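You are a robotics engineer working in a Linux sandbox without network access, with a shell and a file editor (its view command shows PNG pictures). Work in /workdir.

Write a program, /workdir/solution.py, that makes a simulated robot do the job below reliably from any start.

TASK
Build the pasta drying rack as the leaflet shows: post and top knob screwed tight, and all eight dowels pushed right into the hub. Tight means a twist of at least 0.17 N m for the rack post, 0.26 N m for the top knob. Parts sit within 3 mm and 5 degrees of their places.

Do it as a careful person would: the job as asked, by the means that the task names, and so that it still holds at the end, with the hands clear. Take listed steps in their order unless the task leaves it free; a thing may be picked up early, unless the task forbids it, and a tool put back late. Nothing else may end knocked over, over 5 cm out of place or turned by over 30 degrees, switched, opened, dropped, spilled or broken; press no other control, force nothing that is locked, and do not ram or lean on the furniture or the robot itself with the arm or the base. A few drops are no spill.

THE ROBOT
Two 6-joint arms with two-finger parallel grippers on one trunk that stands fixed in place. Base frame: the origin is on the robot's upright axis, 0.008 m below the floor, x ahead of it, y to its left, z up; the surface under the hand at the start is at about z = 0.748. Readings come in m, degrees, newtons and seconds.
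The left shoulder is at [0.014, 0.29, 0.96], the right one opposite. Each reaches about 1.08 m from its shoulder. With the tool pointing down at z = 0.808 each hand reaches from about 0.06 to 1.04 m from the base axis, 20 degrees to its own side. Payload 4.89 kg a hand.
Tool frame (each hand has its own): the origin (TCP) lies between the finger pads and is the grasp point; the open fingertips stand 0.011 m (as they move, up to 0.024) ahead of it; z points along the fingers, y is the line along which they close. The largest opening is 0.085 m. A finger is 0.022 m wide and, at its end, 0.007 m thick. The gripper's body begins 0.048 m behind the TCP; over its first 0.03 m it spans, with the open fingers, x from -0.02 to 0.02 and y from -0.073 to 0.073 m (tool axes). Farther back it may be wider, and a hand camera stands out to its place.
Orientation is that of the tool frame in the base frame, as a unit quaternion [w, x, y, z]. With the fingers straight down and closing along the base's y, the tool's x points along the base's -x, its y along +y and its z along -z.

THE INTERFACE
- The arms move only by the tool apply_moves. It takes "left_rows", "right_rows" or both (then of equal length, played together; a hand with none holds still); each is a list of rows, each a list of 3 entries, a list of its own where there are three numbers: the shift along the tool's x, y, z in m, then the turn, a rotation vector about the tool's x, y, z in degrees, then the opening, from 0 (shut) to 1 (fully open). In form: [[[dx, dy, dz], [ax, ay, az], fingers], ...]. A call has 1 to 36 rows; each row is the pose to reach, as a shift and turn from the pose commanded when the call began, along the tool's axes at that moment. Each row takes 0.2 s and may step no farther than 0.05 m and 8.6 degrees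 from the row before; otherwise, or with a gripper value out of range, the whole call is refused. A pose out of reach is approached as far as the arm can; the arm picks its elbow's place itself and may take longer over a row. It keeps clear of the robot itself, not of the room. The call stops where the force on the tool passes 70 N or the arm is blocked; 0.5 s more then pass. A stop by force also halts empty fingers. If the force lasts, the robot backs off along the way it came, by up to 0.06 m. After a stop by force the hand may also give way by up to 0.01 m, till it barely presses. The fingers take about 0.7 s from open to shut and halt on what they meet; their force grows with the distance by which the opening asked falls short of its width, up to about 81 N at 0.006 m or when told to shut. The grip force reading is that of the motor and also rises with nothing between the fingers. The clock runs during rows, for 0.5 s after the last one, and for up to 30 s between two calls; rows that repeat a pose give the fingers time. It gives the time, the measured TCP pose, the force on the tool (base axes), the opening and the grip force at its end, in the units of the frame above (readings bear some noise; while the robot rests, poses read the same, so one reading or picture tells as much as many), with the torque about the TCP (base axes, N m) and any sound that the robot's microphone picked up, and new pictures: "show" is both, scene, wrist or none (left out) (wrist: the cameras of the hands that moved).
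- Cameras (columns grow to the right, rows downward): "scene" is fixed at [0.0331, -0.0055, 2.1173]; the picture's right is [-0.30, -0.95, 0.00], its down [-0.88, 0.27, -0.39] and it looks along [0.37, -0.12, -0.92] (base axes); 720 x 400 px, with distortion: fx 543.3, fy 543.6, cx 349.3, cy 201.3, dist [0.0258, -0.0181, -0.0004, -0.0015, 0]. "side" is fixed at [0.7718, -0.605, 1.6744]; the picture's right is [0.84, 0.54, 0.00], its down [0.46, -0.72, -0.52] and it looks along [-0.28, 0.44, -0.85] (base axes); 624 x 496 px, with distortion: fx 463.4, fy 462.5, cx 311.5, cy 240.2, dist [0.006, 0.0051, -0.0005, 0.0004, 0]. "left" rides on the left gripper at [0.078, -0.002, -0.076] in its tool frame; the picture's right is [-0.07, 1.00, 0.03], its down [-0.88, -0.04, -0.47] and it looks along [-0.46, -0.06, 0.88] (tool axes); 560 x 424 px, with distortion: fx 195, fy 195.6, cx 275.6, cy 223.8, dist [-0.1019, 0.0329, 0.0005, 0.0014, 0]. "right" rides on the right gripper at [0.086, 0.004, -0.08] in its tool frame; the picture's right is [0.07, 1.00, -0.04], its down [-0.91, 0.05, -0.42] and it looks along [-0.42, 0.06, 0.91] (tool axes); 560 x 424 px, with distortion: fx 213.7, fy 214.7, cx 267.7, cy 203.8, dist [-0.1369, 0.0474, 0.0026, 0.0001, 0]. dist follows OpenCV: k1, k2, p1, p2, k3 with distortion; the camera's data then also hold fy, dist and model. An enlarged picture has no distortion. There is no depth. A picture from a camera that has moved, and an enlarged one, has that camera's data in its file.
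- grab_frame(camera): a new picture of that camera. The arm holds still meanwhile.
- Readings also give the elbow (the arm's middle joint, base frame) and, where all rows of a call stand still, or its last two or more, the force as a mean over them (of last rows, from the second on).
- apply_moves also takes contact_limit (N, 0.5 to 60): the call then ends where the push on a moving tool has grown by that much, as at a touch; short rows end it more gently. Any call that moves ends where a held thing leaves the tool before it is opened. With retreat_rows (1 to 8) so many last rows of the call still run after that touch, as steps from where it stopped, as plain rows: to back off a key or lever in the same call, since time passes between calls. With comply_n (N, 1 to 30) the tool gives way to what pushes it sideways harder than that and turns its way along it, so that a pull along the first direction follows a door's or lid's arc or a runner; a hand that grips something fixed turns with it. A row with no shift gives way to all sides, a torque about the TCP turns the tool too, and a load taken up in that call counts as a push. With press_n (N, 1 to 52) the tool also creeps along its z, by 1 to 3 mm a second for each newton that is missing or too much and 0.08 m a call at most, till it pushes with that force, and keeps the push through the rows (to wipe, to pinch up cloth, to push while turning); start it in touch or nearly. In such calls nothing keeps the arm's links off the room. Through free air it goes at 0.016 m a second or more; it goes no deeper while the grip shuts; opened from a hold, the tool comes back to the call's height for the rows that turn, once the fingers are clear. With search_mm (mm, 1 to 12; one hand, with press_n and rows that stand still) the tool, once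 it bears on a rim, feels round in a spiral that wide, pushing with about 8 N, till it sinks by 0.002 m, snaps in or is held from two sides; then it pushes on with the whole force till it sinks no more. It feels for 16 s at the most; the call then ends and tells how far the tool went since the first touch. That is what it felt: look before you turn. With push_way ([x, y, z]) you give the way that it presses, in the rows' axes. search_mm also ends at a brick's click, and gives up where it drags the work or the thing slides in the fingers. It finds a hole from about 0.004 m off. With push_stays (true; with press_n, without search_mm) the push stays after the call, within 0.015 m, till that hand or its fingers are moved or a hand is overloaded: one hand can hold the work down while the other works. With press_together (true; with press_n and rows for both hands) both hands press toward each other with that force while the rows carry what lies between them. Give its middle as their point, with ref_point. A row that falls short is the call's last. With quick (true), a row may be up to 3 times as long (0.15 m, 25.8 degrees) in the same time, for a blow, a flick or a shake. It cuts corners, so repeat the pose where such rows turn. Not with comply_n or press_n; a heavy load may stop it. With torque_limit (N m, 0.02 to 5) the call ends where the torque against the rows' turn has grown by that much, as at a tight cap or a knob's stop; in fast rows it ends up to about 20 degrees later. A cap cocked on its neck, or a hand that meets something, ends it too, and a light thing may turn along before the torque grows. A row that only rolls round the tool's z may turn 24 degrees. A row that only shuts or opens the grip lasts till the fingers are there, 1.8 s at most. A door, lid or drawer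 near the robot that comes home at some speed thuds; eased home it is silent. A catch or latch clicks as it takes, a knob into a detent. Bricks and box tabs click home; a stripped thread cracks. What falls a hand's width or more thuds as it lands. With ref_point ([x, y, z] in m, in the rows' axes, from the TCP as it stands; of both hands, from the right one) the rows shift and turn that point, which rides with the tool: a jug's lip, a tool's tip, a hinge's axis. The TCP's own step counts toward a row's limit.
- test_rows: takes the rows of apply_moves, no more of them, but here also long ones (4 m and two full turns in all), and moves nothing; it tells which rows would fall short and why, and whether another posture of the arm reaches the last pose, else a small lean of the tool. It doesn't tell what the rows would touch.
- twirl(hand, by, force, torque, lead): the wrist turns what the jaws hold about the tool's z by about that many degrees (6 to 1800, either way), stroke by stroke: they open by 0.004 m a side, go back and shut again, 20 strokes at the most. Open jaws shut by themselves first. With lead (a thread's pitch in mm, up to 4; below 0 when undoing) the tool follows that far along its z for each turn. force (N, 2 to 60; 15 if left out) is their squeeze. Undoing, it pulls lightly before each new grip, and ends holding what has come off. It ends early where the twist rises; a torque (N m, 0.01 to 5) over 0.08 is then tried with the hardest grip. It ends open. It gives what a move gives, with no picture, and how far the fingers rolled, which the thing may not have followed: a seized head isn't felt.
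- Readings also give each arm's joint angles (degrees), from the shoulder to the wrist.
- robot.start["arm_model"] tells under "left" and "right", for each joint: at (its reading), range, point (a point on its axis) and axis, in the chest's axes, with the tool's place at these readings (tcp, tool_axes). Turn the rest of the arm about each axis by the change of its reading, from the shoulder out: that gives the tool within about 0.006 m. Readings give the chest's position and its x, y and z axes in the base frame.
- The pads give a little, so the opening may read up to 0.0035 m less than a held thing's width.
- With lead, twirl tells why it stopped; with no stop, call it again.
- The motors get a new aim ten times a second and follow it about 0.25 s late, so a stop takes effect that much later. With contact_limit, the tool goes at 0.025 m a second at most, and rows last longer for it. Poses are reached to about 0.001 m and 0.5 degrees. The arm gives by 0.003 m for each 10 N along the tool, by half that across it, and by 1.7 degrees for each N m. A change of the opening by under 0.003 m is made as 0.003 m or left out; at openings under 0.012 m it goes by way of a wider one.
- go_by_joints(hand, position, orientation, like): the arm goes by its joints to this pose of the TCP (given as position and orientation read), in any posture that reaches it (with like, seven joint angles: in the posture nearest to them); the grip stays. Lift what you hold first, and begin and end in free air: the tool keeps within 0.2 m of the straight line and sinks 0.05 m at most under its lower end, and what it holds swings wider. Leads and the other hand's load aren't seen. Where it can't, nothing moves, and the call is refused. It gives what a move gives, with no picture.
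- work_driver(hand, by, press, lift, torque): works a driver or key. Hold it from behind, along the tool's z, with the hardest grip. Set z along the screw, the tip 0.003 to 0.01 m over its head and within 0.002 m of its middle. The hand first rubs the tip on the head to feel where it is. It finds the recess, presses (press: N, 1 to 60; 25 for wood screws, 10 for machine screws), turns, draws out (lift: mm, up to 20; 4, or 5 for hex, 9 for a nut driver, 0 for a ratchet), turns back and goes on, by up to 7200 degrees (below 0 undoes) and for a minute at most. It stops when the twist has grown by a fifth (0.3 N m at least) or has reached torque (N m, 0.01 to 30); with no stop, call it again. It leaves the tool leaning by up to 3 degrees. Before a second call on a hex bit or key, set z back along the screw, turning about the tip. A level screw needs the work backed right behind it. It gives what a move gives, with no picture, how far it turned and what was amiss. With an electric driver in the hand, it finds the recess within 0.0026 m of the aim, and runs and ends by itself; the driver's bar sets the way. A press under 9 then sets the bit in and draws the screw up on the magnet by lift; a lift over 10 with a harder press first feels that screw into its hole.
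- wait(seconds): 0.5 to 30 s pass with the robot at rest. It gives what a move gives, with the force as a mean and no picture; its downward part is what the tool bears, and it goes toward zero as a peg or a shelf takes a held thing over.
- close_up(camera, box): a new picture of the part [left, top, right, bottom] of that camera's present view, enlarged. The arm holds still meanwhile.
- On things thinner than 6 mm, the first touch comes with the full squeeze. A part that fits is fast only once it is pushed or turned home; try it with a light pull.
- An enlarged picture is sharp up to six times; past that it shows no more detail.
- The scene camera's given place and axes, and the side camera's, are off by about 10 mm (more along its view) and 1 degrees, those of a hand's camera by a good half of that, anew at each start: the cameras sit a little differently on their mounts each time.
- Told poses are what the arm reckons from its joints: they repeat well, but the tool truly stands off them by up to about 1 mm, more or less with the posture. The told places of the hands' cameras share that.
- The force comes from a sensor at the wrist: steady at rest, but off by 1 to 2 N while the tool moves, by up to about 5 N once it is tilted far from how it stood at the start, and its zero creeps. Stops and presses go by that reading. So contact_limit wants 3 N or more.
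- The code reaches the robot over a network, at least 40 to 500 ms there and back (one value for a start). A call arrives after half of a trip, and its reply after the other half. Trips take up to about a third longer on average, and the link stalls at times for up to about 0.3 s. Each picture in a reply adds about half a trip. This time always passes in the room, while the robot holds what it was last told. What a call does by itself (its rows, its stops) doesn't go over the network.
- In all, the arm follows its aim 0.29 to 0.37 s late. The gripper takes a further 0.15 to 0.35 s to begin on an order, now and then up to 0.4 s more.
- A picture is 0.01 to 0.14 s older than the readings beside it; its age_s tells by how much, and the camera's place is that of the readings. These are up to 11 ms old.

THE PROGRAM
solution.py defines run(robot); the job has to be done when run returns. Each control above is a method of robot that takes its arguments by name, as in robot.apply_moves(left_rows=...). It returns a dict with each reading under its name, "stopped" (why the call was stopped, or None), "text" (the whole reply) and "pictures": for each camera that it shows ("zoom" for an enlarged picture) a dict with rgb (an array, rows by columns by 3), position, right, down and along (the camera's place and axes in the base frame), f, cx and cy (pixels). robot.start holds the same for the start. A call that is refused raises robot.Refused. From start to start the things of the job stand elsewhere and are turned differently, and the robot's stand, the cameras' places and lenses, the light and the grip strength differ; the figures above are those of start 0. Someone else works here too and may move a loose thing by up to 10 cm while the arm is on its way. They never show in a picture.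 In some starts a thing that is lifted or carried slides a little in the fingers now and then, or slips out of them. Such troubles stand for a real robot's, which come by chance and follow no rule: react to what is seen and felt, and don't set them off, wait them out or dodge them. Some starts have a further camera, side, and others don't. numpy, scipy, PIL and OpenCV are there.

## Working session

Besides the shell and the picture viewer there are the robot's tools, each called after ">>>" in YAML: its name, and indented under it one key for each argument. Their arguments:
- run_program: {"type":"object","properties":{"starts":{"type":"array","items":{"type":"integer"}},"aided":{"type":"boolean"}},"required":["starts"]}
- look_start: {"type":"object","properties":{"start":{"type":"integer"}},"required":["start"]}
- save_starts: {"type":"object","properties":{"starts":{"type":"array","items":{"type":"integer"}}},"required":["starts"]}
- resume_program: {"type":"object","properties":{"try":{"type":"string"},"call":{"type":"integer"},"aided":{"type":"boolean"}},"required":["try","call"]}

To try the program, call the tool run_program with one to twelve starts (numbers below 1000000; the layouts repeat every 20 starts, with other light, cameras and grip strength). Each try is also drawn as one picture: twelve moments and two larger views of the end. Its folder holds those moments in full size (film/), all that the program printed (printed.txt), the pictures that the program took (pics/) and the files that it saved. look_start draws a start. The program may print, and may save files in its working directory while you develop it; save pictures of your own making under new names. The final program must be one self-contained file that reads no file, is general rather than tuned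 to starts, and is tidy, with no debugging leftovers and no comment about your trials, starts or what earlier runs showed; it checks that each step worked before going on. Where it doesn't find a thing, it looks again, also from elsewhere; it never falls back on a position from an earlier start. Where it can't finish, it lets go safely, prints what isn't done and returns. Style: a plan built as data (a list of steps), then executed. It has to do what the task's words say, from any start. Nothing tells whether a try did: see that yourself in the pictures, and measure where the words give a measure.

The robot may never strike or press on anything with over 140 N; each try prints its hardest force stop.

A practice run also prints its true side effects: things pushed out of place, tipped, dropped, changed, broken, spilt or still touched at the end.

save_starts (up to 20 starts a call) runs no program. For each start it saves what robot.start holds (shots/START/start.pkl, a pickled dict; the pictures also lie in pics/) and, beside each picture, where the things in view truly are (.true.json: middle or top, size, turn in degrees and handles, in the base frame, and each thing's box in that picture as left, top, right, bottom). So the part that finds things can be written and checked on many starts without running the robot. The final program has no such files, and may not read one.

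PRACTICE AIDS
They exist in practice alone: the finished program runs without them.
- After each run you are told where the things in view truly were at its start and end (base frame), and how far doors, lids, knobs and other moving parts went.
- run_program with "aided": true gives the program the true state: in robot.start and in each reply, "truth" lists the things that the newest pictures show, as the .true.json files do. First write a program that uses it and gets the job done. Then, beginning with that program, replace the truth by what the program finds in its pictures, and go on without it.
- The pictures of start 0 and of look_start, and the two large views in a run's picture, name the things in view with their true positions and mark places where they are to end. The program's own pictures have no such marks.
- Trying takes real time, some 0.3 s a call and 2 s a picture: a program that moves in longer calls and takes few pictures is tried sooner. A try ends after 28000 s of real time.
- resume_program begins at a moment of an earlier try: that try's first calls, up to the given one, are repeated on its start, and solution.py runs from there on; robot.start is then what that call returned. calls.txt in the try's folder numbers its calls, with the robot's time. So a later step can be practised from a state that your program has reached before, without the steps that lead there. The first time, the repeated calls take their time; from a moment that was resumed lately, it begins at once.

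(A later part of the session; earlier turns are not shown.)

```bash
cd /workdir && cat src/75_rack.py
```

```text
# ---------------------------------------------------------------- the growing rack

@dataclass
class Stance:
    """A hand on something that turns about the rack's axis. It may swing tool from low to high degrees."""

    hand: Hand
    tilt: float
    tool: np.ndarray
    about: np.ndarray
    low: float
    high: float
    angle: float = 0.0

    def at(self, angle):
        return turned(self.tool, UP * angle, self.about)

    def recentre(self, point):
        self.tool, self.about = shifted(self.tool, point - self.about), point

    def swing_to(self, angle, rate=22, lead=0.0, press=0.0, **options):
        """Swings by rate degrees a row, sinking by lead each clockwise turn. Tells whether it was stopped."""
        rate = min(rate, 22 if abs(axis_of(self.tool)[2]) > 0.9999999 else 8)
        angles = np.linspace(self.angle, angle, 2 + int(abs(angle - self.angle) / rate))[1:]
        track = [shifted(self.at(a), UP * (lead * (a - self.angle) / 360 - press * ARM_GIVE)) for a in angles]
        stopped = self.hand.play(track, **options)
        if stopped:
            reached = bearing(self.hand.now[:3, 1]) - bearing(self.tool[:3, 1])
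            angle = (self.angle + angle) / 2 + wrap(reached - (self.angle + angle) / 2)
        self.recentre(self.about + UP * lead * (angle - self.angle) / 360)
        self.angle = angle
        return bool(stopped)

    def let_go_to(self, width, angle):
        hand = self.hand
        if hand.opening < width + 0.01:
            if place(hand.aim)[2] < place(self.tool)[2] - 0.002:
                hand.glide(self.at(self.angle), 0.003)
            hand.grip(width + 0.014)
        if norm(rotation_vector(inverse(hand.aim) @ self.at(self.angle))) > 1e-6:
            hand.glide(self.at(self.angle))
        self.swing_to(angle)

    def regrip(self, width, angle):
        """Lets go, swings to angle and grips again. Returns the wrench on the free hand there."""
        hand = self.hand
        self.let_go_to(width, angle)
        zero = (hand.wrench() + hand.weigh()) / 2
        hand.grip(0)
        if abs(hand.width - width) > 0.004:
            raise Setback("the part to be turned is not between the fingers")
        return zero

    def twist(self, zero):
        """The torque with which the work resists a clockwise turn."""
        force, torque = self.hand.wrench() - zero
        return (torque + np.cross(place(self.hand.now) - self.about, force))[2]


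class Rack(Bench):
    """Keeps track of what stands on the foot, and sets and screws parts on top of it."""

    def __init__(self, robot):
        super().__init__(robot)
        self.hub_yaw, self.filled = 0.0, set()
        self.turned_by = {POST_KIND: 0.0, KNOB_KIND: 0.0}

    def on_axis(self, height):
        return self.base + UP * height * self.scale

    def seat_of(self, kind):
        """Where a part sits in the finished rack."""
        height = {FOOT_KIND: 0, POST_KIND: FOOT_TOP, HUB_KIND: FOOT_TOP + POST_SHOULDER,
                  KNOB_KIND: FOOT_TOP + POST_SHOULDER + HUB_HEIGHT}[kind]
        return pose(self.on_axis(height), rotation(UP * self.hub_yaw * (kind is HUB_KIND)))

    def dowel_seat(self, hub, hole, out=0.0):
        """The pose of a dowel in one of the hub's holes, drawn back by out."""
        way = heading(45 * hole)
        bottom = (way * (HUB_FACE - HOLE_DEPTH) + UP * HOLE_HEIGHT) * self.scale
        return hub @ pose(bottom + way * out, axes_along(way, UP))

    def note_fitted(self, kind):
        self.wanted[kind] -= 1
        del self.spots[kind][self.wanted[kind]:]
        self.outline_rack()

    def outline_rack(self, finished=False):
        """Tells the pilot what stands on the foot now, or what will stand there in the end."""
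        balls = [np.empty((0, 4))]
        hub = self.along(self.seat_of(HUB_KIND), HOLE_HEIGHT)
        if finished or not self.wanted[POST_KIND]:
            top = self.along(self.seat_of(KNOB_KIND), 0 if self.wanted[KNOB_KIND] else 0.025)
            balls.append(balls_along(self.on_axis(0.04), top, 0.018, 12))
        if finished or not self.wanted[HUB_KIND]:
            balls.append([[*hub, 0.038 * self.scale]])
        for hole in np.arange(0, 8, 0.5) if finished else self.filled:
            way = heading(self.hub_yaw + 45 * hole) * self.scale
            balls.append(balls_along(hub + way * 0.05, hub + way * 0.17, 0.013, 7))
        self.pilot.rack = np.vstack(balls)

    def sight_rack(self, hand, kind, hiders=(), rise=0.0):
        """Measures a fitted part with this hand's camera, and takes the rack's axis from it."""
        guess = shifted(self.seat_of(kind), UP * rise)
        points = self.extent(kind, guess)
        view = hand.close_up(points[points[:, 2] > points[:, 2].max() - 0.07])
        dowels = [(DOWEL, self.scaled(self.dowel_seat(self.seat_of(HUB_KIND), hole))) for hole in self.filled]
        lean, spins = (1.0, (0, -15, 15)) if kind is HUB_KIND else (0.05, (0,))
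        guesses = [guess @ nudge([0, 0, 0, 0, 0, spin]) for spin in spins]
        part, support = self.best_fit([view], kind, guesses, [0.005, 0.005, 0.002, lean, lean, 8], 0.012, 0.7,
                                      about=pose(self.along(guess, kind.length - 0.02)), hiders=[*hiders, *dowels])
        if support < 0.55:
            raise Setback(f"the {kind.name} is not seen where the rack should stand")
        self.base = level(self.along(part, kind.length - 0.02)) + UP * self.table
        if kind is HUB_KIND:
            self.hub_yaw = bearing(part[:3, 0])
        self.outline_rack()
        return part

    # -- setting a part out where it can be taken from

    def bother(self, hand, places):
        """For each place on the table, how hard it will be to fetch a part from there once the dowels are in."""
        self.outline_rack(finished=True)
        tools = [pose(at + UP * 0.035, leaning(hand.outward(at), 10)) for at in places]
        strains = [self.pilot.strain(hand, [tool, shifted(tool, UP * 0.15)]) for tool in tools]
        self.outline_rack()
        return strains + 2 * ramp(norm(places - self.base) - 0.17 * self.scale, 0.08, 0.02)

    def free_places(self, hand):
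        """The free places that best suit the part in this hand, as (cost, place)."""
        room = self.pilot.room
        places = room.free_places[norm(level(room.free_places - place(hand.now))) < 0.5]
        others = np.array([at for spots in self.spots.values() for at, _ in spots] + [self.base])
        costs = self.bother(hand, places) + ramp(cdist(level(places), level(others)).min(axis=1), 0.17, 0.08)
        costs += 0.3 * norm(places - hand.arm.base) + 1.5 * norm(level(places - place(hand.now)))
        costs += 0.6 * ramp(room.beyond_edges(places).max(axis=-1), -0.18, -0.07)
        return [(costs[number], places[number]) for number in np.argsort(costs)[:16]]

    def holding_over(self, load, at, yaw, tilt, height):
        """The tool pose that has a carried part's middle at this height over a place."""
        return pose(at + UP * height, leaning(yaw, tilt)) @ pose(-self.along(load.in_hand, load.kind.length / 2))

    def set_out(self, find):
        """Stands a knob or a hub upright on a free place, and looks at it again."""
        hand = self.take(find, self.grasp_by_middle(find))
        lean = np.degrees(np.arctan2(*-axis_of(hand.load.in_hand)[::2]))
        options, tilts = [], np.linspace(LEAST_TILT, MOST_TILT, 3) if find.upset else [lean]
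        for (cost, at), yaw in itertools.product(self.free_places(hand), range(0, 360, 30)):
            tools = [self.holding_over(hand.load, at, yaw, tilt, height) for height in (0.02, 0.09) for tilt in tilts]
            cost += self.pilot.strain(hand, tools)
            if cost < np.inf:
                cost += 0.005 * self.pilot.leg_cost(hand, hand.angles, hand.arm.solve(tools[-1]))
                options.append((cost + 2 * self.clutter_under(self.pilot.room.top, tools[-1], hand.width), at, yaw))
        if not options:
            raise Setback(f"there is no free place for the {find.kind.name}")
        _, at, yaw = cheapest(options)
        self.stand_up(hand, functools.partial(self.holding_over, hand.load, at, yaw), lean)
        self.spots[find.kind] = [(at, 0)]
        return self.locate(find.kind, self.hands)

    def stand_up(self, hand, holding, lean):
        """Sets down a part that would be upright with the fingers at lean, tipping it from grip to grip if need be."""
        def landing(lean):
            lands = next(lands for lands in (0, 90, -90, 180) if LEAST_TILT - 12 < wrap(lean - lands) < MOST_TILT + 12)
            return lands, np.clip(wrap(lean - lands), LEAST_TILT, MOST_TILT)

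        load, (lands, tilt) = hand.load, landing(lean)
        clear = load.kind.radius + 0.02
        self.pilot.travel(hand, holding(tilt, 0.09))
        hand.feel(holding(tilt, 0.005), 0.004)
        while lands:
            height = self.along(hand.now @ load.in_hand, load.kind.length / 2)[2] - self.table + 0.001
            far, hand.load = LEAST_TILT if lands > 0 else MOST_TILT, None
            hand.grip(load.width + 0.009)
            hand.follow([holding(step, height) for step in np.linspace(tilt, far, 14)])
            hand.grip(0)
            hand.load, (lands, tilt) = load, landing(lands + far)
            hand.move(holding(far, clear), 0.01)
            hand.follow([holding(step, clear) for step in np.linspace(far, tilt, 16)])
            hand.feel(holding(tilt, 0.005), 0.003)
        self.let_go(hand)

    # -- setting a part on top

    @staticmethod
    def upright_over(in_hand, point, yaw):
        """The tool pose, coming from yaw, that holds a part upright with its lower end at point."""
        spine = axis_of(in_hand)
        carried = pose(place(in_hand), axes_along(spine, np.cross([0, 1, 0], spine)))
        return pose(point, rotation(UP * yaw)) @ inverse(carried)

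    def placing(self, kind, hand, in_hand):
        """The best way to bring a carried part over the rack, as (cost, yaw, tool pose to look from)."""
        tip = self.on_axis(FOOT_STUD if kind is POST_KIND else FOOT_TOP + POST_LENGTH)
        options = []
        for turn in range(-90, 91, 15):
            yaw = hand.outward(tip) + turn
            over = self.upright_over(in_hand, tip + UP * 0.025, yaw)
            seated = self.upright_over(in_hand, place(self.seat_of(kind)), yaw)
            for away in (180,) if kind is POST_KIND else (-90, 90):
                look = shifted(over, heading(yaw + away) * 0.075)
                cost = self.pilot.strain(hand, [look, over, seated, shifted(seated, UP * 0.05)])
                options.append((cost + 0.002 * abs(turn - 30 * (kind is KNOB_KIND)), yaw, look))
        return cheapest(options)

    def bring(self, kind):
        """Fetches a part for the top of the rack with the hand, and in the grip, that suit it best."""
        def onward(hand, in_hand):
            cost = self.placing(kind, hand, in_hand)[0]
            if kind is KNOB_KIND and cost < np.inf:
                tool = self.upright_over(in_hand, self.on_axis(FOOT_TOP + POST_LENGTH), hand.outward(self.base))
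                cost += 60 / (10 + np.ptp(self.pilot.sweep(hand, [tool], self.base)))
            return cost

        find = self.locate(kind, self.hands)
        for _ in range(3):
            grasp = None if find.upset else self.best_grasp(find, self.hands, onward)
            if grasp and (kind.rod or grasp.cost < TOO_AWKWARD):
                return self.take(find, grasp)
            find = self.set_out(find)
        raise Setback(f"the {kind.name} cannot be taken as it lies")

    def lower_on(self, hand, under, tip, sinks):
        """Lines the carried part up with the one under it, and lowers it to rest sinks below that one's tip."""
        kind, sinks = hand.load.kind, sinks * self.scale
        for attempt in range(3):
            cost, yaw, look = self.placing(kind, hand, hand.load.in_hand)
            if cost > TOO_AWKWARD:
                raise Setback(f"the {kind.name} cannot be brought over the rack as it is held")
            if attempt:
                hand.move(look)
            else:
                self.pilot.travel(hand, look)
            carried = self.sight_load(hand)
            top = self.along(self.sight_rack(hand, under, [(kind.shape, self.scaled(carried))]), tip)
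            touching = self.upright_over(hand.load.in_hand, top, yaw)
            seated = place(touching)[2] - sinks
            if self.pilot.strain(hand, [touching]) > cost + 2:
                raise Setback(f"the {kind.name} has shifted too far in the fingers")
            hand.move(shifted(touching, UP * 0.02))
            hand.settle(shifted(touching, UP * 0.005))
            if hand.feel(shifted(touching, -UP * (sinks + 0.012))):
                if place(hand.now)[2] > seated + 0.003:
                    hand.play([hand.aim] * 2, press_n=9, search_mm=4, push_way=(-hand.aim[2, :3]).tolist())
                    hand.aim = hand.now
                if -0.005 < place(hand.now)[2] - seated < 0.003 or kind is not HUB_KIND and hand.holds_fast(UP, 0.003):
                    return
            hand.move(shifted(hand.aim, UP * (place(touching)[2] + 0.025 - place(hand.aim)[2])), 0.005)
        raise Setback(f"the {kind.name} does not go onto the {under.name}")

    # -- turning things about the rack's axis

    def take_stance(self, stance, kind, rise=0.0):
        """Comes down with open fingers round a fitted part, after a look at it."""
        hand, expected = stance.hand, self.along(self.seat_of(kind), kind.length - 0.02) + UP * rise
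        hand.opening = FULL_OPENING
        self.pilot.travel(hand, shifted(stance.tool, UP * kind.headroom))
        part = self.sight_rack(hand, kind, rise=rise)
        stance.recentre(stance.about + self.along(part, kind.length - 0.02) - expected)
        hand.opening = kind.waist * self.scale + 0.016
        hand.settle(stance.tool, 0.012)

    def turning_stance(self, kind, holding):
        """The stance that turns a part in the fewest strokes. holding(yaw, tilt) gives the tool pose on the part."""
        options = []
        for hand, tilt in itertools.product(self.hands, TOP_TILTS):
            tool = holding(hand.outward(self.base), tilt)
            if self.pilot.strain(hand, [tool, shifted(tool, UP * kind.headroom)]) < np.inf:
                about = level(self.base) + UP * place(tool)[2]
                stance = Stance(hand, tilt, tool, about, *self.pilot.sweep(hand, [tool], about))
                stroke = min(stance.high - stance.low, 300) * (2 if tilt == 0 else 1)
                if stroke >= 40:
                    options.append((3 * tilt + 100 * norm(place(hand.now) - about) - stroke, stance))
        if not options:
            raise Setback(f"neither hand can turn the {kind.name}")
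        return cheapest(options)[1]

    def screw_down(self, stance, thread):
        """Turns clockwise until the thread resists.

        It goes in whole strokes at first; near the end in short steps, pressing down so that the foot stays put.
        """
        kind, width = thread.kind, thread.kind.waist * self.scale
        zero, give_up = None, max(self.turned_by[kind], thread.free_turn) + 1300
        while self.turned_by[kind] < give_up:
            if zero is None or stance.angle <= stance.low:
                zero = stance.regrip(width, stance.high)
            turn = min(max(thread.free_turn - self.turned_by[kind], 20), stance.angle - stance.low)
            press = 16 * (self.turned_by[kind] >= thread.free_turn)
            if stance.swing_to(stance.angle - turn, lead=THREAD_PITCH * self.scale, press=press):
                raise Setback(f"the hand was stopped while turning the {kind.name}")
            self.turned_by[kind] += turn
            if stance.twist(zero) > SNUG:
                stance.hand.weigh()
                if stance.twist(zero) > 0.7 * SNUG:
                    return
        raise Setback(f"the {kind.name}'s thread does not come to an end")

    def tighten(self, stance, thread, press):
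        """Twists in small steps while pressing down. Returns the torque that was held."""
        hand, width = stance.hand, thread.kind.waist * self.scale
        zero = stance.regrip(width, stance.angle)
        torques, yielded = [0.0, 0.0], 0.0
        while np.mean(torques[-2:]) < thread.aimed and yielded < 9 and len(torques) < 18 and stance.angle > stance.low:
            step = np.clip((thread.aimed * 1.1 - torques[-1]) * thread.windup, 1, 5)
            stance.angle -= step
            hand.follow([shifted(stance.at(stance.angle), -UP * press * ARM_GIVE)] * 3)
            torques.append(stance.twist(zero))
            yielded += max(step, 2.5) * (FOOT_GRIP < torques[-1] < max(torques[:-1]) + 0.01 * step)
        hand.glide(stance.at(stance.angle), 0.003)
        hand.grip(width + 0.014)
        return np.convolve(torques, [0.5, 0.5]).max()

    def hold_foot(self, hand):
        """Presses shut fingers on the foot, if there is room. Returns the pose to leave by, or None."""
        options = []
        for aside, tilt, roll in itertools.product(range(-60, 61, 20), (30, 40, 48), (-160, -140, 140, 160, 180)):
            yaw = hand.outward(self.base) + aside
            tip = self.on_axis(FOOT_TOP + 0.008) - heading(yaw) * 0.062 * self.scale
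            tool = pose(tip, leaning(yaw, tilt) @ rotation(UP * roll)) @ pose(-UP * fingertip_reach(0))
            poses = [tool, shifted(tool, UP * 0.02), shifted(tool, UP * 0.06 - heading(yaw) * 0.08)]
            options.append((self.pilot.strain(hand, poses, self.rig.other(hand).angles) + 0.005 * tilt, *poses))
        cost, tool, above, outside = cheapest(options)
        if cost > 4:
            return None
        hand.opening = 0
        self.pilot.travel(hand, outside)
        if not hand.feel(above, 0.005, 8) and hand.feel(shifted(tool, -UP * 0.015), 0.003):
            if place(hand.now)[2] < place(tool)[2] + 0.008:
                hand.glide(shifted(hand.aim, -UP * 22 * ARM_GIVE), 0.003)
        return outside

    def tighten_with_help(self, stance, thread):
        helper = self.rig.other(stance.hand)
        outside = self.hold_foot(helper)
        torque = self.tighten(stance, thread, 30 if outside is None else 8)
        if outside is not None:
            helper.glide(shifted(helper.aim, UP * 0.03), 0.005)
            helper.move(outside)
            self.rest(helper)
        return torque

    def screw_tight(self, thread, holding):
        """Screws a part that stands on its thread down and tight. holding(part, yaw, tilt) gives the tool pose."""
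        kind = thread.kind
        proud = max(thread.free_turn + 200 - self.turned_by[kind], 0) / 360 * THREAD_PITCH * self.scale
        stance = self.turning_stance(kind, functools.partial(holding, shifted(self.seat_of(kind), UP * proud)))
        self.rest(self.rig.other(stance.hand))
        self.take_stance(stance, kind, proud)
        torque = 0.0
        for press, margin in ((20, 1.8), (None, 1.5), (30, 1.4), (None, 1.3), (14, 1.15)):
            if torque < SNUG:
                self.screw_down(stance, thread)
            stance.let_go_to(kind.waist * self.scale, min(max(20, stance.low + 50), stance.high))
            torque = self.tighten(stance, thread, press) if press else self.tighten_with_help(stance, thread)
            if torque > margin * thread.needed:
                self.let_go(stance.hand, kind.headroom)
                return
        raise Setback(f"the {kind.name} does not come tight")
```

```bash
cd /workdir && cat src/90_plan.py && cat src/20_arm.py && cat dev/mk.sh dev/from.sh dev/lg.sh
```

```text
# ---------------------------------------------------------------- the steps of the leaflet

@dataclass(frozen=True)
class Thread:
    """A screwed joint: degrees that it surely turns freely, torques needed and aimed at, degrees for each N m."""

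    kind: Kind
    free_turn: float
    needed: float
    aimed: float
    windup: float


POST_THREAD = Thread(POST_KIND, free_turn=1150, needed=0.17, aimed=0.42, windup=8)
KNOB_THREAD = Thread(KNOB_KIND, free_turn=1700, needed=0.26, aimed=0.65, windup=25)


class Builder(Doweller):
    """Each step checks its own result and raises Setback if it has to be tried again."""

    def survey(self):
        views = self.overview()
        self.find_foot(views)
        self.map_room(views)
        for hand in self.hands:
            if not hand.camera.calibrated:
                views += self.calibrate(hand)
        self.map_room(views)

    def move_knob_aside(self):
        if not self.spots[KNOB_KIND]:
            raise Setback("no loose knob is in view")
        point = level(self.spots[KNOB_KIND][0][0]) + UP * self.table
        if min(self.bother(hand, point[None])[0] for hand in self.hands) > 0.9:
            self.set_out(self.locate(KNOB_KIND, self.hands))

    def set_post(self):
        hand = self.bring(POST_KIND)
        self.lower_on(hand, FOOT_KIND, FOOT_STUD, 0.0055)
        hand.load = None
        self.note_fitted(POST_KIND)
        hand.grip(hand.width + 0.03)
        hand.play(line(hand.aim, hand.aim @ pose(-UP * 0.08), 0.02))

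    def screw_post(self):
        def holding(post, yaw, tilt):
            return pinch(self.along(post, POST_SHOULDER - 0.003), 0.011, yaw, tilt, POST_KIND.waist * self.scale)

        self.screw_tight(POST_THREAD, holding)

    def set_hub(self):
        hand = self.bring(HUB_KIND)
        self.lower_on(hand, POST_KIND, POST_LENGTH, POST_LENGTH - POST_SHOULDER)
        self.hub_yaw = bearing((hand.now @ hand.load.in_hand)[:3, 0])
        self.note_fitted(HUB_KIND)
        self.let_go(hand, HUB_KIND.headroom)

    def fit_dowel(self):
        if self.started is None:
            self.insert_dowel()
        if self.started is not None:
            self.press_dowel()

    def set_knob(self):
        """Sets the knob on the post's stud, turns it, and pulls lightly to feel that the thread has caught."""
        hand = self.bring(KNOB_KIND)
        self.lower_on(hand, HUB_KIND, POST_LENGTH - POST_SHOULDER, 0.0015)
        about = place(hand.now @ hand.load.in_hand)
        stance = Stance(hand, 0, shifted(hand.aim, -UP * 0.001), about, *self.pilot.sweep(hand, [hand.aim], about))
        stance.swing_to(max(stance.low, -170), 8, THREAD_PITCH * self.scale)
        hand.glide(shifted(hand.aim, UP * 0.001))
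        if not hand.holds_fast(UP, 0.003):
            raise Setback("the knob has not caught the thread")
        self.turned_by[KNOB_KIND] = -stance.angle
        self.note_fitted(KNOB_KIND)
        self.let_go(hand, KNOB_KIND.headroom)

    def screw_knob(self):
        self.screw_tight(KNOB_THREAD, functools.partial(self.hold_on, KNOB_KIND))

    def clear_hands(self):
        self.rest(*self.hands)

    def free_hands(self):
        """Lets go of the rack, and puts a part that is still carried back on the table."""
        self.team = None
        for hand in sorted(self.hands, key=lambda hand: not hand.load):
            if hand.load and not hand.load.engaged and not hand.feel(self.raised(hand, 0.06), 0.004, 8):
                self.put_down(hand, hand.load.source)
            elif norm(place(hand.now) - place(hand.rest)) > 0.02:
                self.let_go(hand, POST_KIND.headroom)
            self.rest(hand)

    def recover(self):
        self.free_hands()
        if all(hand.camera.calibrated for hand in self.hands):
            views = self.overview()
            self.find_foot(views)
            self.outline_rack()
            self.find_parts(views)


# ---------------------------------------------------------------- the plan

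PLAN = [
    ("find the parts", Builder.survey),
    ("put the top knob where the dowels will not overhang it", Builder.move_knob_aside),
    ("stand the post on the foot's stud", Builder.set_post),
    ("screw the post tight", Builder.screw_post),
    ("slide the hub onto the post", Builder.set_hub),
    *[(f"push dowel {number} into the hub", Builder.fit_dowel) for number in range(1, 9)],
    ("let go of the hub", Builder.release_hub),
    ("start the top knob on its thread", Builder.set_knob),
    ("screw the top knob tight", Builder.screw_knob),
    ("take the hands away", Builder.clear_hands),
]
ATTEMPTS = 7


def succeeds(robot, name, *actions):
    try:
        for action in actions:
            action()
    except (Setback, robot.Refused) as trouble:
        print(f"Trying to {name}: {trouble}")
        return False
    return True


def run(robot):
    builder = Builder(robot)
    for number, (name, step) in enumerate(PLAN):
        action = functools.partial(step, builder)
        tries = [[action]] + [[builder.recover, action]] * (ATTEMPTS - 1)
        if not any(succeeds(robot, name, *actions) for actions in tries):
            any(succeeds(robot, "let go", builder.free_hands) for _ in range(3))
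            print("Not done: " + "; ".join(name for name, _ in PLAN[number:]))
            return
    print("The rack is built.")

# ---------------------------------------------------------------- arm model

class Arm:
    """Closed-form kinematics of one arm, elbow up, and a ball model of its bulk."""

    JOINTS = [0, 1, 3, 4, 5, 6]
    LINK_RADII = [0.065] * 5 + [0.06] + [0.05] * 5 + [0.055, 0.06, 0.055, 0.055, 0.055, 0.045]

    def __init__(self, model, chest):
        points, axes = (np.array(model[key], float)[self.JOINTS] for key in ("point", "axis"))
        self.mirror = np.array([1.0, np.sign(axes[0, 2]), 1.0])
        self.base = chest + points[0]
        self.upper = norm(np.cross(points[2] - points[1], axes[1]))
        self.fore = norm(np.cross(points[3] - points[2], axes[1]))
        self.offset = abs((points[4] - points[0]) @ axes[1])
        self.wrist = abs((points[5] - points[4]) @ axes[4])
        self.tool = abs((model["tcp"] - points[4]) @ axes[5])
        self.limits = np.array(model["range"], float)[self.JOINTS] + [4, -4]
        self.limits[2, 0] = 16
        self.limits[4] = 22, 158

    def solve(self, tool):
        """Joint angles for a tool pose, or None if it is out of reach."""
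        x, z = tool[:3, 0] * self.mirror, axis_of(tool) * self.mirror
        wrist = (place(tool) - self.base) * self.mirror - self.tool * z
        if norm(wrist[:2]) < 1.5 * self.offset:
            return None
        pan = np.arctan2(wrist[1], wrist[0]) - np.arcsin(self.offset / norm(wrist[:2]))
        out, across = np.array([np.cos(pan), np.sin(pan), 0]), np.array([-np.sin(pan), np.cos(pan), 0])
        dip = np.arctan2(-z @ out, -z[2])
        link = out * np.cos(dip) - UP * np.sin(dip)
        reach, height = (wrist - self.wrist * link) @ out, (wrist - self.wrist * link)[2]
        bend = (reach ** 2 + height ** 2 - self.upper ** 2 - self.fore ** 2) / (2 * self.upper * self.fore)
        if abs(bend) > 1:
            return None
        elbow = np.arccos(bend)
        lift = np.arctan2(reach, height) - np.arctan2(self.fore * np.sin(elbow), self.upper + self.fore * bend)
        roll = np.arctan2(np.cross(x, link) @ z, -link @ x)
        angles = np.degrees([pan, lift, elbow, lift + elbow - dip, np.arccos(np.clip(z @ across, -1, 1)), roll])
        middle = self.limits.mean(axis=1)
        angles = middle + wrap(angles - middle)
        return angles if self.slack(angles) >= 0 else None

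    def slack(self, angles):
        """Degrees left to the nearest joint limit."""
        return min((angles - self.limits[:, 0]).min(), (self.limits[:, 1] - angles).min())

    def forward(self, angles):
        """Tool poses and the centres of the links' balls, for rows of joint angles."""
        pan, lift, elbow, pitch, yaw, roll = np.radians(np.atleast_2d(angles)).T[:, :, None]
        out = np.cos(pan) * [1, 0, 0] + np.sin(pan) * [0, 1, 0]
        across = np.cross(UP, out)
        dip = lift + elbow - pitch
        link = out * np.cos(dip) - UP * np.sin(dip)
        z = across * np.cos(yaw) - (out * np.sin(dip) + UP * np.cos(dip)) * np.sin(yaw)
        x = np.cross(link, z) * np.sin(roll) - link * np.cos(roll)
        bend = self.upper * (out * np.sin(lift) + UP * np.cos(lift))
        fore = self.fore * (out * np.sin(lift + elbow) + UP * np.cos(lift + elbow))
        knuckle = bend + fore + self.offset * across
        wrist = knuckle + self.wrist * link
        centres = [self.offset * across + bend * t for t in np.linspace(0, 1, 5)]
        centres += [bend + fore * t for t in np.linspace(0, 1, 7)]
        centres += [knuckle + link * t for t in (-0.015, 0.05)] + [wrist + z * t for t in (-0.015, 0.03, 0.08)]
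        x, z, tip = x * self.mirror, z * self.mirror, (wrist + self.tool * z) * self.mirror + self.base
        tools = np.tile(np.eye(4), (len(tip), 1, 1))
        tools[:, :3] = np.stack([x, np.cross(z, x), z, tip], axis=-1)
        return tools, np.stack(centres, axis=1) * self.mirror + self.base

    def balls(self, angles, riders):
        """Centres and radii of the links' balls and of balls that ride with the tool."""
        tools, links = self.forward(angles)
        riding = np.einsum("nij,kj->nki", tools[:, :3, :3], riders[:, :3]) + place(tools)[:, None]
        return np.concatenate([links, riding], axis=1), np.concatenate([self.LINK_RADII, riders[:, 3]])


GRIPPER_BALLS = np.array([[0, 0, -0.125, 0.043], [0, 0, -0.085, 0.04], [0, 0.045, -0.055, 0.028],
                          [0, -0.045, -0.055, 0.028], [0.088, 0, -0.09, 0.03], [-0.045, 0, -0.085, 0.024]])


def finger_balls(opening):
    return np.array([[0, side * (opening / 2 + out), z, radius] for side in (1, -1)
                     for out, z, radius in ((0.012, -0.02, 0.02), (0.003, 0.01, 0.013))])

#!/bin/bash
# usage: mk.sh ["dict(...)" [experiment.py]]   (no args: clean build)
cd /workdir; cat src/*.py > solution.py
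if [ -n "$1" ]; then echo "CFG=$1" >> solution.py; cat dev/wrap.py $2 >> solution.py; fi
python3 -c "import solution"
#!/bin/bash
# usage: from.sh RUN STEP "extra cfg" [experiment]
cd /workdir; f=$(ls runs/$1/state | grep "^$(printf %02d $2)_" | sort -t_ -k2 -n | head -1)
dev/mk.sh "dict($3,state='/workdir/runs/$1/state/$f')" $4; echo $f
#!/bin/bash
# lg.sh run from to [width]
awk -v a=$2 -v b=$3 '{if(substr($1,1,1)=="[") n=substr($1,2)+0; if(n>=a&&n<=b)print}' /workdir/runs/$1/log.txt | grep -v "changed by as much" | sed 's/, / /g; s/  */ /g; s/np.float64//g; s/ [0-9]*s\]/]/; s/ ax \[[^]]*\]//; s/ true yaw [-0-9.]*//; s/\[ /[/g' | cut -c1-${4:-170}
```

```bash
cd /workdir && cat src/60_hand.py && cat src/00_head.py
```

```text
# ---------------------------------------------------------------- the robot's hands

class Rig:
    """The robot, its latest readings and its two hands."""

    def __init__(self, robot):
        self.robot, self.reading = robot, robot.start
        self.hands = [Hand(self, side) for side in ("left", "right")]

    def other(self, hand):
        return self.hands[hand is self.hands[0]]

    def play(self, tracks, **options):
        """Takes each hand through its list of poses. Returns why the move was cut short, or None."""
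        length = max(map(len, tracks.values()))
        tracks = {hand: track + track[-1:] * (length - len(track)) for hand, track in tracks.items()}
        for first in range(0, length, MAX_ROWS):
            pieces = {hand: track[first:first + MAX_ROWS] for hand, track in tracks.items()}
            rows = {hand.side + "_rows": hand.rows(piece) for hand, piece in pieces.items()}
            self.reading = self.robot.apply_moves(**rows, **options)
            stopped = self.reading["stopped"]
            for hand, piece in pieces.items():
                hand.aim = hand.now if stopped else piece[-1]
            for hand in self.hands:
                hand.check_load(hand in pieces and "left the tool" in self.reading["text"])
            if stopped:
                return stopped
        return None


class Hand:
    """One arm with its gripper and camera. aim is the pose last commanded, now the one measured."""

    def __init__(self, rig, side):
        self.rig, self.side = rig, side
        self.arm = Arm(rig.reading["arm_model"][side], np.array(rig.reading["chest position"]))
        self.aim, self.opening = self.now, FULL_OPENING
        self.camera = Camera(rig.reading["pictures"][side], self.now)
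        self.flank = np.sign(self.arm.base[1])
        self.rest = pose([0.48, 0.5 * self.flank, 1.2], leaning(0))
        self.rest_angles = self.arm.solve(self.rest)
        self.load = None

    def read(self, name):
        return np.array(self.rig.reading[f"{self.side}_{name}"], float)

    @property
    def now(self):
        return pose(self.read("position"), Rotation.from_quat(np.roll(self.read("orientation"), -1)).as_matrix())

    @property
    def angles(self):
        solved = self.arm.solve(self.now)
        return self.read("joint angles")[Arm.JOINTS] if solved is None else solved

    @property
    def width(self):
        return float(self.read("grip_width"))

    @property
    def riders(self):
        """Balls, in the tool's frame, for the gripper and what it carries."""
        carried = [self.load.balls] if self.load else []
        return np.vstack([GRIPPER_BALLS, finger_balls(max(self.width, self.opening)), *carried])

    def outward(self, point):
        """The yaw in which this arm reaches for a point."""
        return bearing(point - self.arm.base)

    def rows(self, track):
        rows, last = [], np.zeros(3)
        for step in inverse(self.aim) @ np.array(track):
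            turn = rotation_vector(step)
            last = min(turn, turn - 360 * unit(turn), key=lambda option: norm(option - last))
            rows.append([place(step).tolist(), last.tolist(), float(np.clip(self.opening / FULL_OPENING, 0, 1))])
        return rows

    def play(self, track, **options):
        return self.rig.play({self: track}, **options)

    def follow(self, track):
        if self.play(track):
            raise Setback(f"the {self.side} hand was stopped on its way")

    def glide(self, goal, step=0.03):
        self.follow(line(self.aim, goal, step) + [goal])

    def trim(self):
        """In free air, draws aim toward the measured pose; the arm's own scatter is only partly followed."""
        error = inverse(self.aim) @ self.now
        change = np.concatenate([place(error), rotation_vector(error)])
        self.aim = self.aim @ nudge(change * (0.35 if norm(change[:3]) < 0.0013 and norm(change[3:]) < 0.4 else 1))

    def move(self, goal, step=0.03):
        self.glide(goal, step)
        self.trim()

    def settle(self, goal, step=0.03):
        """Goes to a pose in free air and takes out what error is left."""
        for _ in range(3):
            self.glide(goal, step)
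            if norm(place(self.now) - place(goal)) < 0.0006:
                break
            self.trim()

    def feel(self, goal, step=0.0015, force=5):
        """Creeps toward a pose, and tells whether something was touched on the way."""
        return bool(self.play(line(self.aim, goal, step), contact_limit=force))

    def grip(self, opening):
        self.opening = opening
        self.play([self.aim])

    def wrench(self):
        """Force and torque on the tool at the end of the last move."""
        return np.array([self.read("ft_force"), self.read("ft_torque")])

    def weigh(self):
        """Force and torque on the tool at rest."""
        self.play([self.aim] * 3)
        return self.wrench()

    def holds_fast(self, way, distance):
        """Whether the gripped part resists a light pull."""
        start, zero = self.aim, self.weigh()[0]
        self.glide(shifted(start, way * distance), 0.001)
        pull = (zero - self.weigh()[0]) @ way
        self.glide(start, 0.001)
        return pull > 2

    def check_load(self, reported_gone):
        if self.load and (reported_gone or self.width < 0.6 * self.load.width):
            name, self.load = self.load.kind.name, None
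            raise Setback(f"the {name} slipped out of the {self.side} hand")

    def track_through(self, postures):
        """Tool poses, one a row, along straight lines in joint space."""
        fine = np.vstack([np.linspace(a, b, 2 + int(2 * np.abs(b - a).max())) for a, b in zip(postures, postures[1:])])
        tools = self.arm.forward(fine)[0]
        steps = inverse(tools[:-1]) @ tools[1:]
        pace = 0.6 if self.load else 1
        effort = np.cumsum(np.maximum(norm(place(steps)) / 0.04, norm(rotation_vector(steps)) / 7.2)) / pace
        marks = np.linspace(0, effort[-1], int(effort[-1]) + 2)[1:-1]
        return list(tools[np.searchsorted(effort, marks)]) + [tools[-1]]

    def picture(self):
        picture = self.rig.robot.grab_frame(camera=self.side)["pictures"][self.side]
        return View(picture, self.camera, self.width)

    def close_up(self, points, margin=12):
        """An enlarged picture that takes in the given points."""
        wide = View(self.camera.wide, self.camera, self.width, told=self.now @ self.camera.seat)
        pixels = np.clip(wide.project(points), 0, wide.size)
        low, high = pixels.min(axis=0) - margin, pixels.max(axis=0) + margin
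        half = wide.size / 2 * np.clip(((high - low) / wide.size).max(), 1 / 6, 1)
        centre = np.clip((low + high) / 2, half, wide.size - half)
        box = np.concatenate([centre - half, centre + half]).round().astype(int).tolist()
        picture = self.rig.robot.close_up(camera=self.side, box=box)["pictures"]["zoom"]
        return View(picture, self.camera, self.width)

"""Builds the pasta drying rack: post, hub, eight dowels and top knob, in the leaflet's order.

Lengths are in metres and angles in degrees. A pose is a 4x4 matrix in the base frame. A part's own z runs
along its axis, from its lower (or leading) end. Part sizes are nominal and are scaled by what the cameras measure.
"""
import functools
import itertools
from dataclasses import dataclass, field
from typing import NamedTuple

import cv2
import numpy as np
from scipy import ndimage
from scipy.sparse.csgraph import dijkstra
from scipy.spatial.distance import cdist
from scipy.spatial.transform import Rotation

TABLE_GUESS = 0.745     # height of the table until it is measured
FULL_OPENING = 0.085
MAX_ROWS = 36
ARM_GIVE = 0.0004       # metres for each newton
WRIST_GIVE = 1.7        # degrees for each N m
MOST_PUSH = 62          # newtons on a dowel
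LOOSE = 7               # newtons of sliding friction below which a dowel is tried with a pull
DOWEL_DROOP = 0.6       # degrees by which a dowel sinks in its hole's play
SNUG = 0.11             # N m at which a thread is taken to have run down
FOOT_GRIP = 0.27        # N m from which on the foot may turn on the table
TOO_AWKWARD = 12        # strain beyond which a posture is not used


class Setback(Exception):
    """A step did not work out, but may be tried again."""
```

```bash
cd /workdir && grep -n -i "tighten\|stance\|hold_foot\|Trying\|STEP\|screw_down" runs/049_start153/log.txt | cut -c1-170 | head -90
```

```text
1:[0 0s] == STEP 0 find the parts real 0
8:[35 76s] == STEP 1 put the top knob where the dowels will not overhang it real 132
14:[51 126s] == STEP 2 stand the post on the foot's stud real 168
21:[71 175s] == STEP 3 screw the post tight real 211
25:[75 184s] stance right tilt 20 -70 70
28:[80 196s] screw_down turned 140.0
45:[103 234s] tighten 0.10470226346608363
48:[108 246s] screw_down turned 280.0
50:[114 266s] hold_foot True [ 0.008 -0.503 -0.864] [-2.5  0.4 14. ]
67:[135 298s] tighten 0.13943564427037553
84:[160 342s] tighten 0.16045753897186263
86:[165 359s] hold_foot True [ 0.005 -0.506 -0.863] [-5.8 -0.4 14.6]
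103:[186 391s] tighten 0.12462281300954318
120:[211 435s] tighten 0.13808813930252722
121:[211 435s] PRINT Trying to screw the post tight: the post does not come tight
123:[222 458s] == STEP 3 screw the post tight real 462
127:[226 474s] stance right tilt 20 -70 70
130:[231 487s] screw_down turned 420.0
147:[254 526s] tighten 0.1409347800246079
149:[259 542s] hold_foot True [ 0.006 -0.505 -0.863] [-6.1  0.5 14.9]
166:[280 575s] tighten 0.12042519296432158
183:[305 620s] tighten 0.13373531936040078
185:[310 636s] hold_foot True [ 0.007 -0.501 -0.865] [-6.1  0.4 14.7]
202:[331 669s] tighten 0.11563098671586233
219:[356 712s] tighten 0.11593980619926034
220:[356 712s] PRINT Trying to screw the post tight: the post does not come tight
222:[368 736s] == STEP 3 screw the post tight real 710
226:[373 752s] stance right tilt 20 -70 70
229:[378 764s] screw_down turned 560.0
246:[401 801s] tighten 0.12584214023564505
248:[406 818s] hold_foot True [ 0.008 -0.504 -0.864] [-5.6  0.  15.2]
265:[427 850s] tighten 0.15082747842113936
282:[452 895s] tighten 0.13791833330303727
284:[457 911s] hold_foot True [ 0.008 -0.503 -0.864] [-5.9 -0.2 14.9]
301:[478 945s] tighten 0.2625013396561889
302:[483 958s] == STEP 4 slide the hub onto the post real 877
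315:[513 1042s] == STEP 5 push dowel 1 into the hub real 956
319:[517 1047s] stance left tilt 28 -50 60
337:[600 1181s] == STEP 6 push dowel 2 into the hub real 1119
351:[654 1266s] == STEP 7 push dowel 3 into the hub real 1222
368:[739 1407s] == STEP 8 push dowel 4 into the hub real 1401
372:[762 1454s] PRINT Trying to push dowel 4 into the hub: the dowel is not where it was seen
374:[776 1486s] == STEP 8 push dowel 4 into the hub real 1490
378:[782 1504s] stance left tilt 28 -50 60
383:[803 1545s] PRINT Trying to push dowel 4 into the hub: the dowel is not where it was seen
385:[817 1576s] == STEP 8 push dowel 4 into the hub real 1588
389:[823 1592s] stance left tilt 28 -50 60
407:[904 1726s] == STEP 9 push dowel 5 into the hub real 1800
411:[913 1742s] stance right tilt 20 -50 60
429:[1001 1894s] == STEP 10 push dowel 6 into the hub real 2039
446:[1090 2049s] == STEP 11 push dowel 7 into the hub real 2272
463:[1176 2199s] == STEP 12 push dowel 8 into the hub real 2519
480:[1260 2336s] == STEP 13 let go of the hub real 2738
483:[1263 2339s] == STEP 14 start the top knob on its thread real 2742
493:[1290 2391s] == STEP 15 screw the top knob tight real 2798
497:[1294 2398s] stance right tilt 20 -50 50
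500:[1299 2409s] screw_down turned 190
515:[1320 2443s] tighten 0.18020994557448478
517:[1326 2465s] hold_foot True [ 0.647  0.381 -0.66 ] [-1.4  0.5 18.2]
532:[1345 2494s] tighten 0.2211061809517554
548:[1369 2541s] tighten 0.22245378676767624
550:[1375 2563s] hold_foot True [ 0.646  0.381 -0.661] [-2.   1.2 17.6]
565:[1394 2592s] tighten 0.18196981943656804
581:[1417 2637s] tighten 0.18681686930434346
582:[1417 2637s] PRINT Trying to screw the top knob tight: the knob does not come tight
584:[1429 2662s] == STEP 15 screw the top knob tight real 3151
588:[1433 2670s] stance right tilt 20 -50 50
591:[1438 2681s] screw_down turned 290
606:[1459 2716s] tighten 0.1956899444590795
608:[1464 2734s] hold_foot True [ 0.493 -0.566 -0.661] [-3.7 -2.8 15.6]
623:[1483 2763s] tighten 0.18326359572694223
638:[1506 2806s] tighten 0.16660132658176038
640:[1511 2825s] hold_foot True [ 0.498 -0.565 -0.658] [-4.2 -2.7 15.6]
655:[1530 2855s] tighten 0.19345354370485696
670:[1553 2899s] tighten 0.22191762880139942
671:[1553 2899s] PRINT Trying to screw the top knob tight: the knob does not come tight
673:[1564 2921s] == STEP 15 screw the top knob tight real 3506
677:[1569 2931s] stance right tilt 20 -50 50
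680:[1574 2942s] screw_down turned 390
695:[1595 2976s] tighten 0.220587149585998
697:[1600 2996s] hold_foot True [ 0.491 -0.568 -0.661] [-3.6 -2.7 15.5]
712:[1619 3025s] tighten 0.24385394380034162
727:[1642 3068s] tighten 0.24885964446577413
729:[1647 3086s] hold_foot True [ 0.487 -0.572 -0.66 ] [-4.1 -2.9 15.2]
744:[1666 3117s] tighten 0.223483903452253
759:[1689 3159s] tighten 0.2148064497156098
760:[1689 3159s] PRINT Trying to screw the top knob tight: the knob does not come tight
762:[1700 3182s] == STEP 15 screw the top knob tight real 3849
766:[1705 3192s] stance right tilt 20 -50 50
769:[1710 3202s] screw_down turned 490
```

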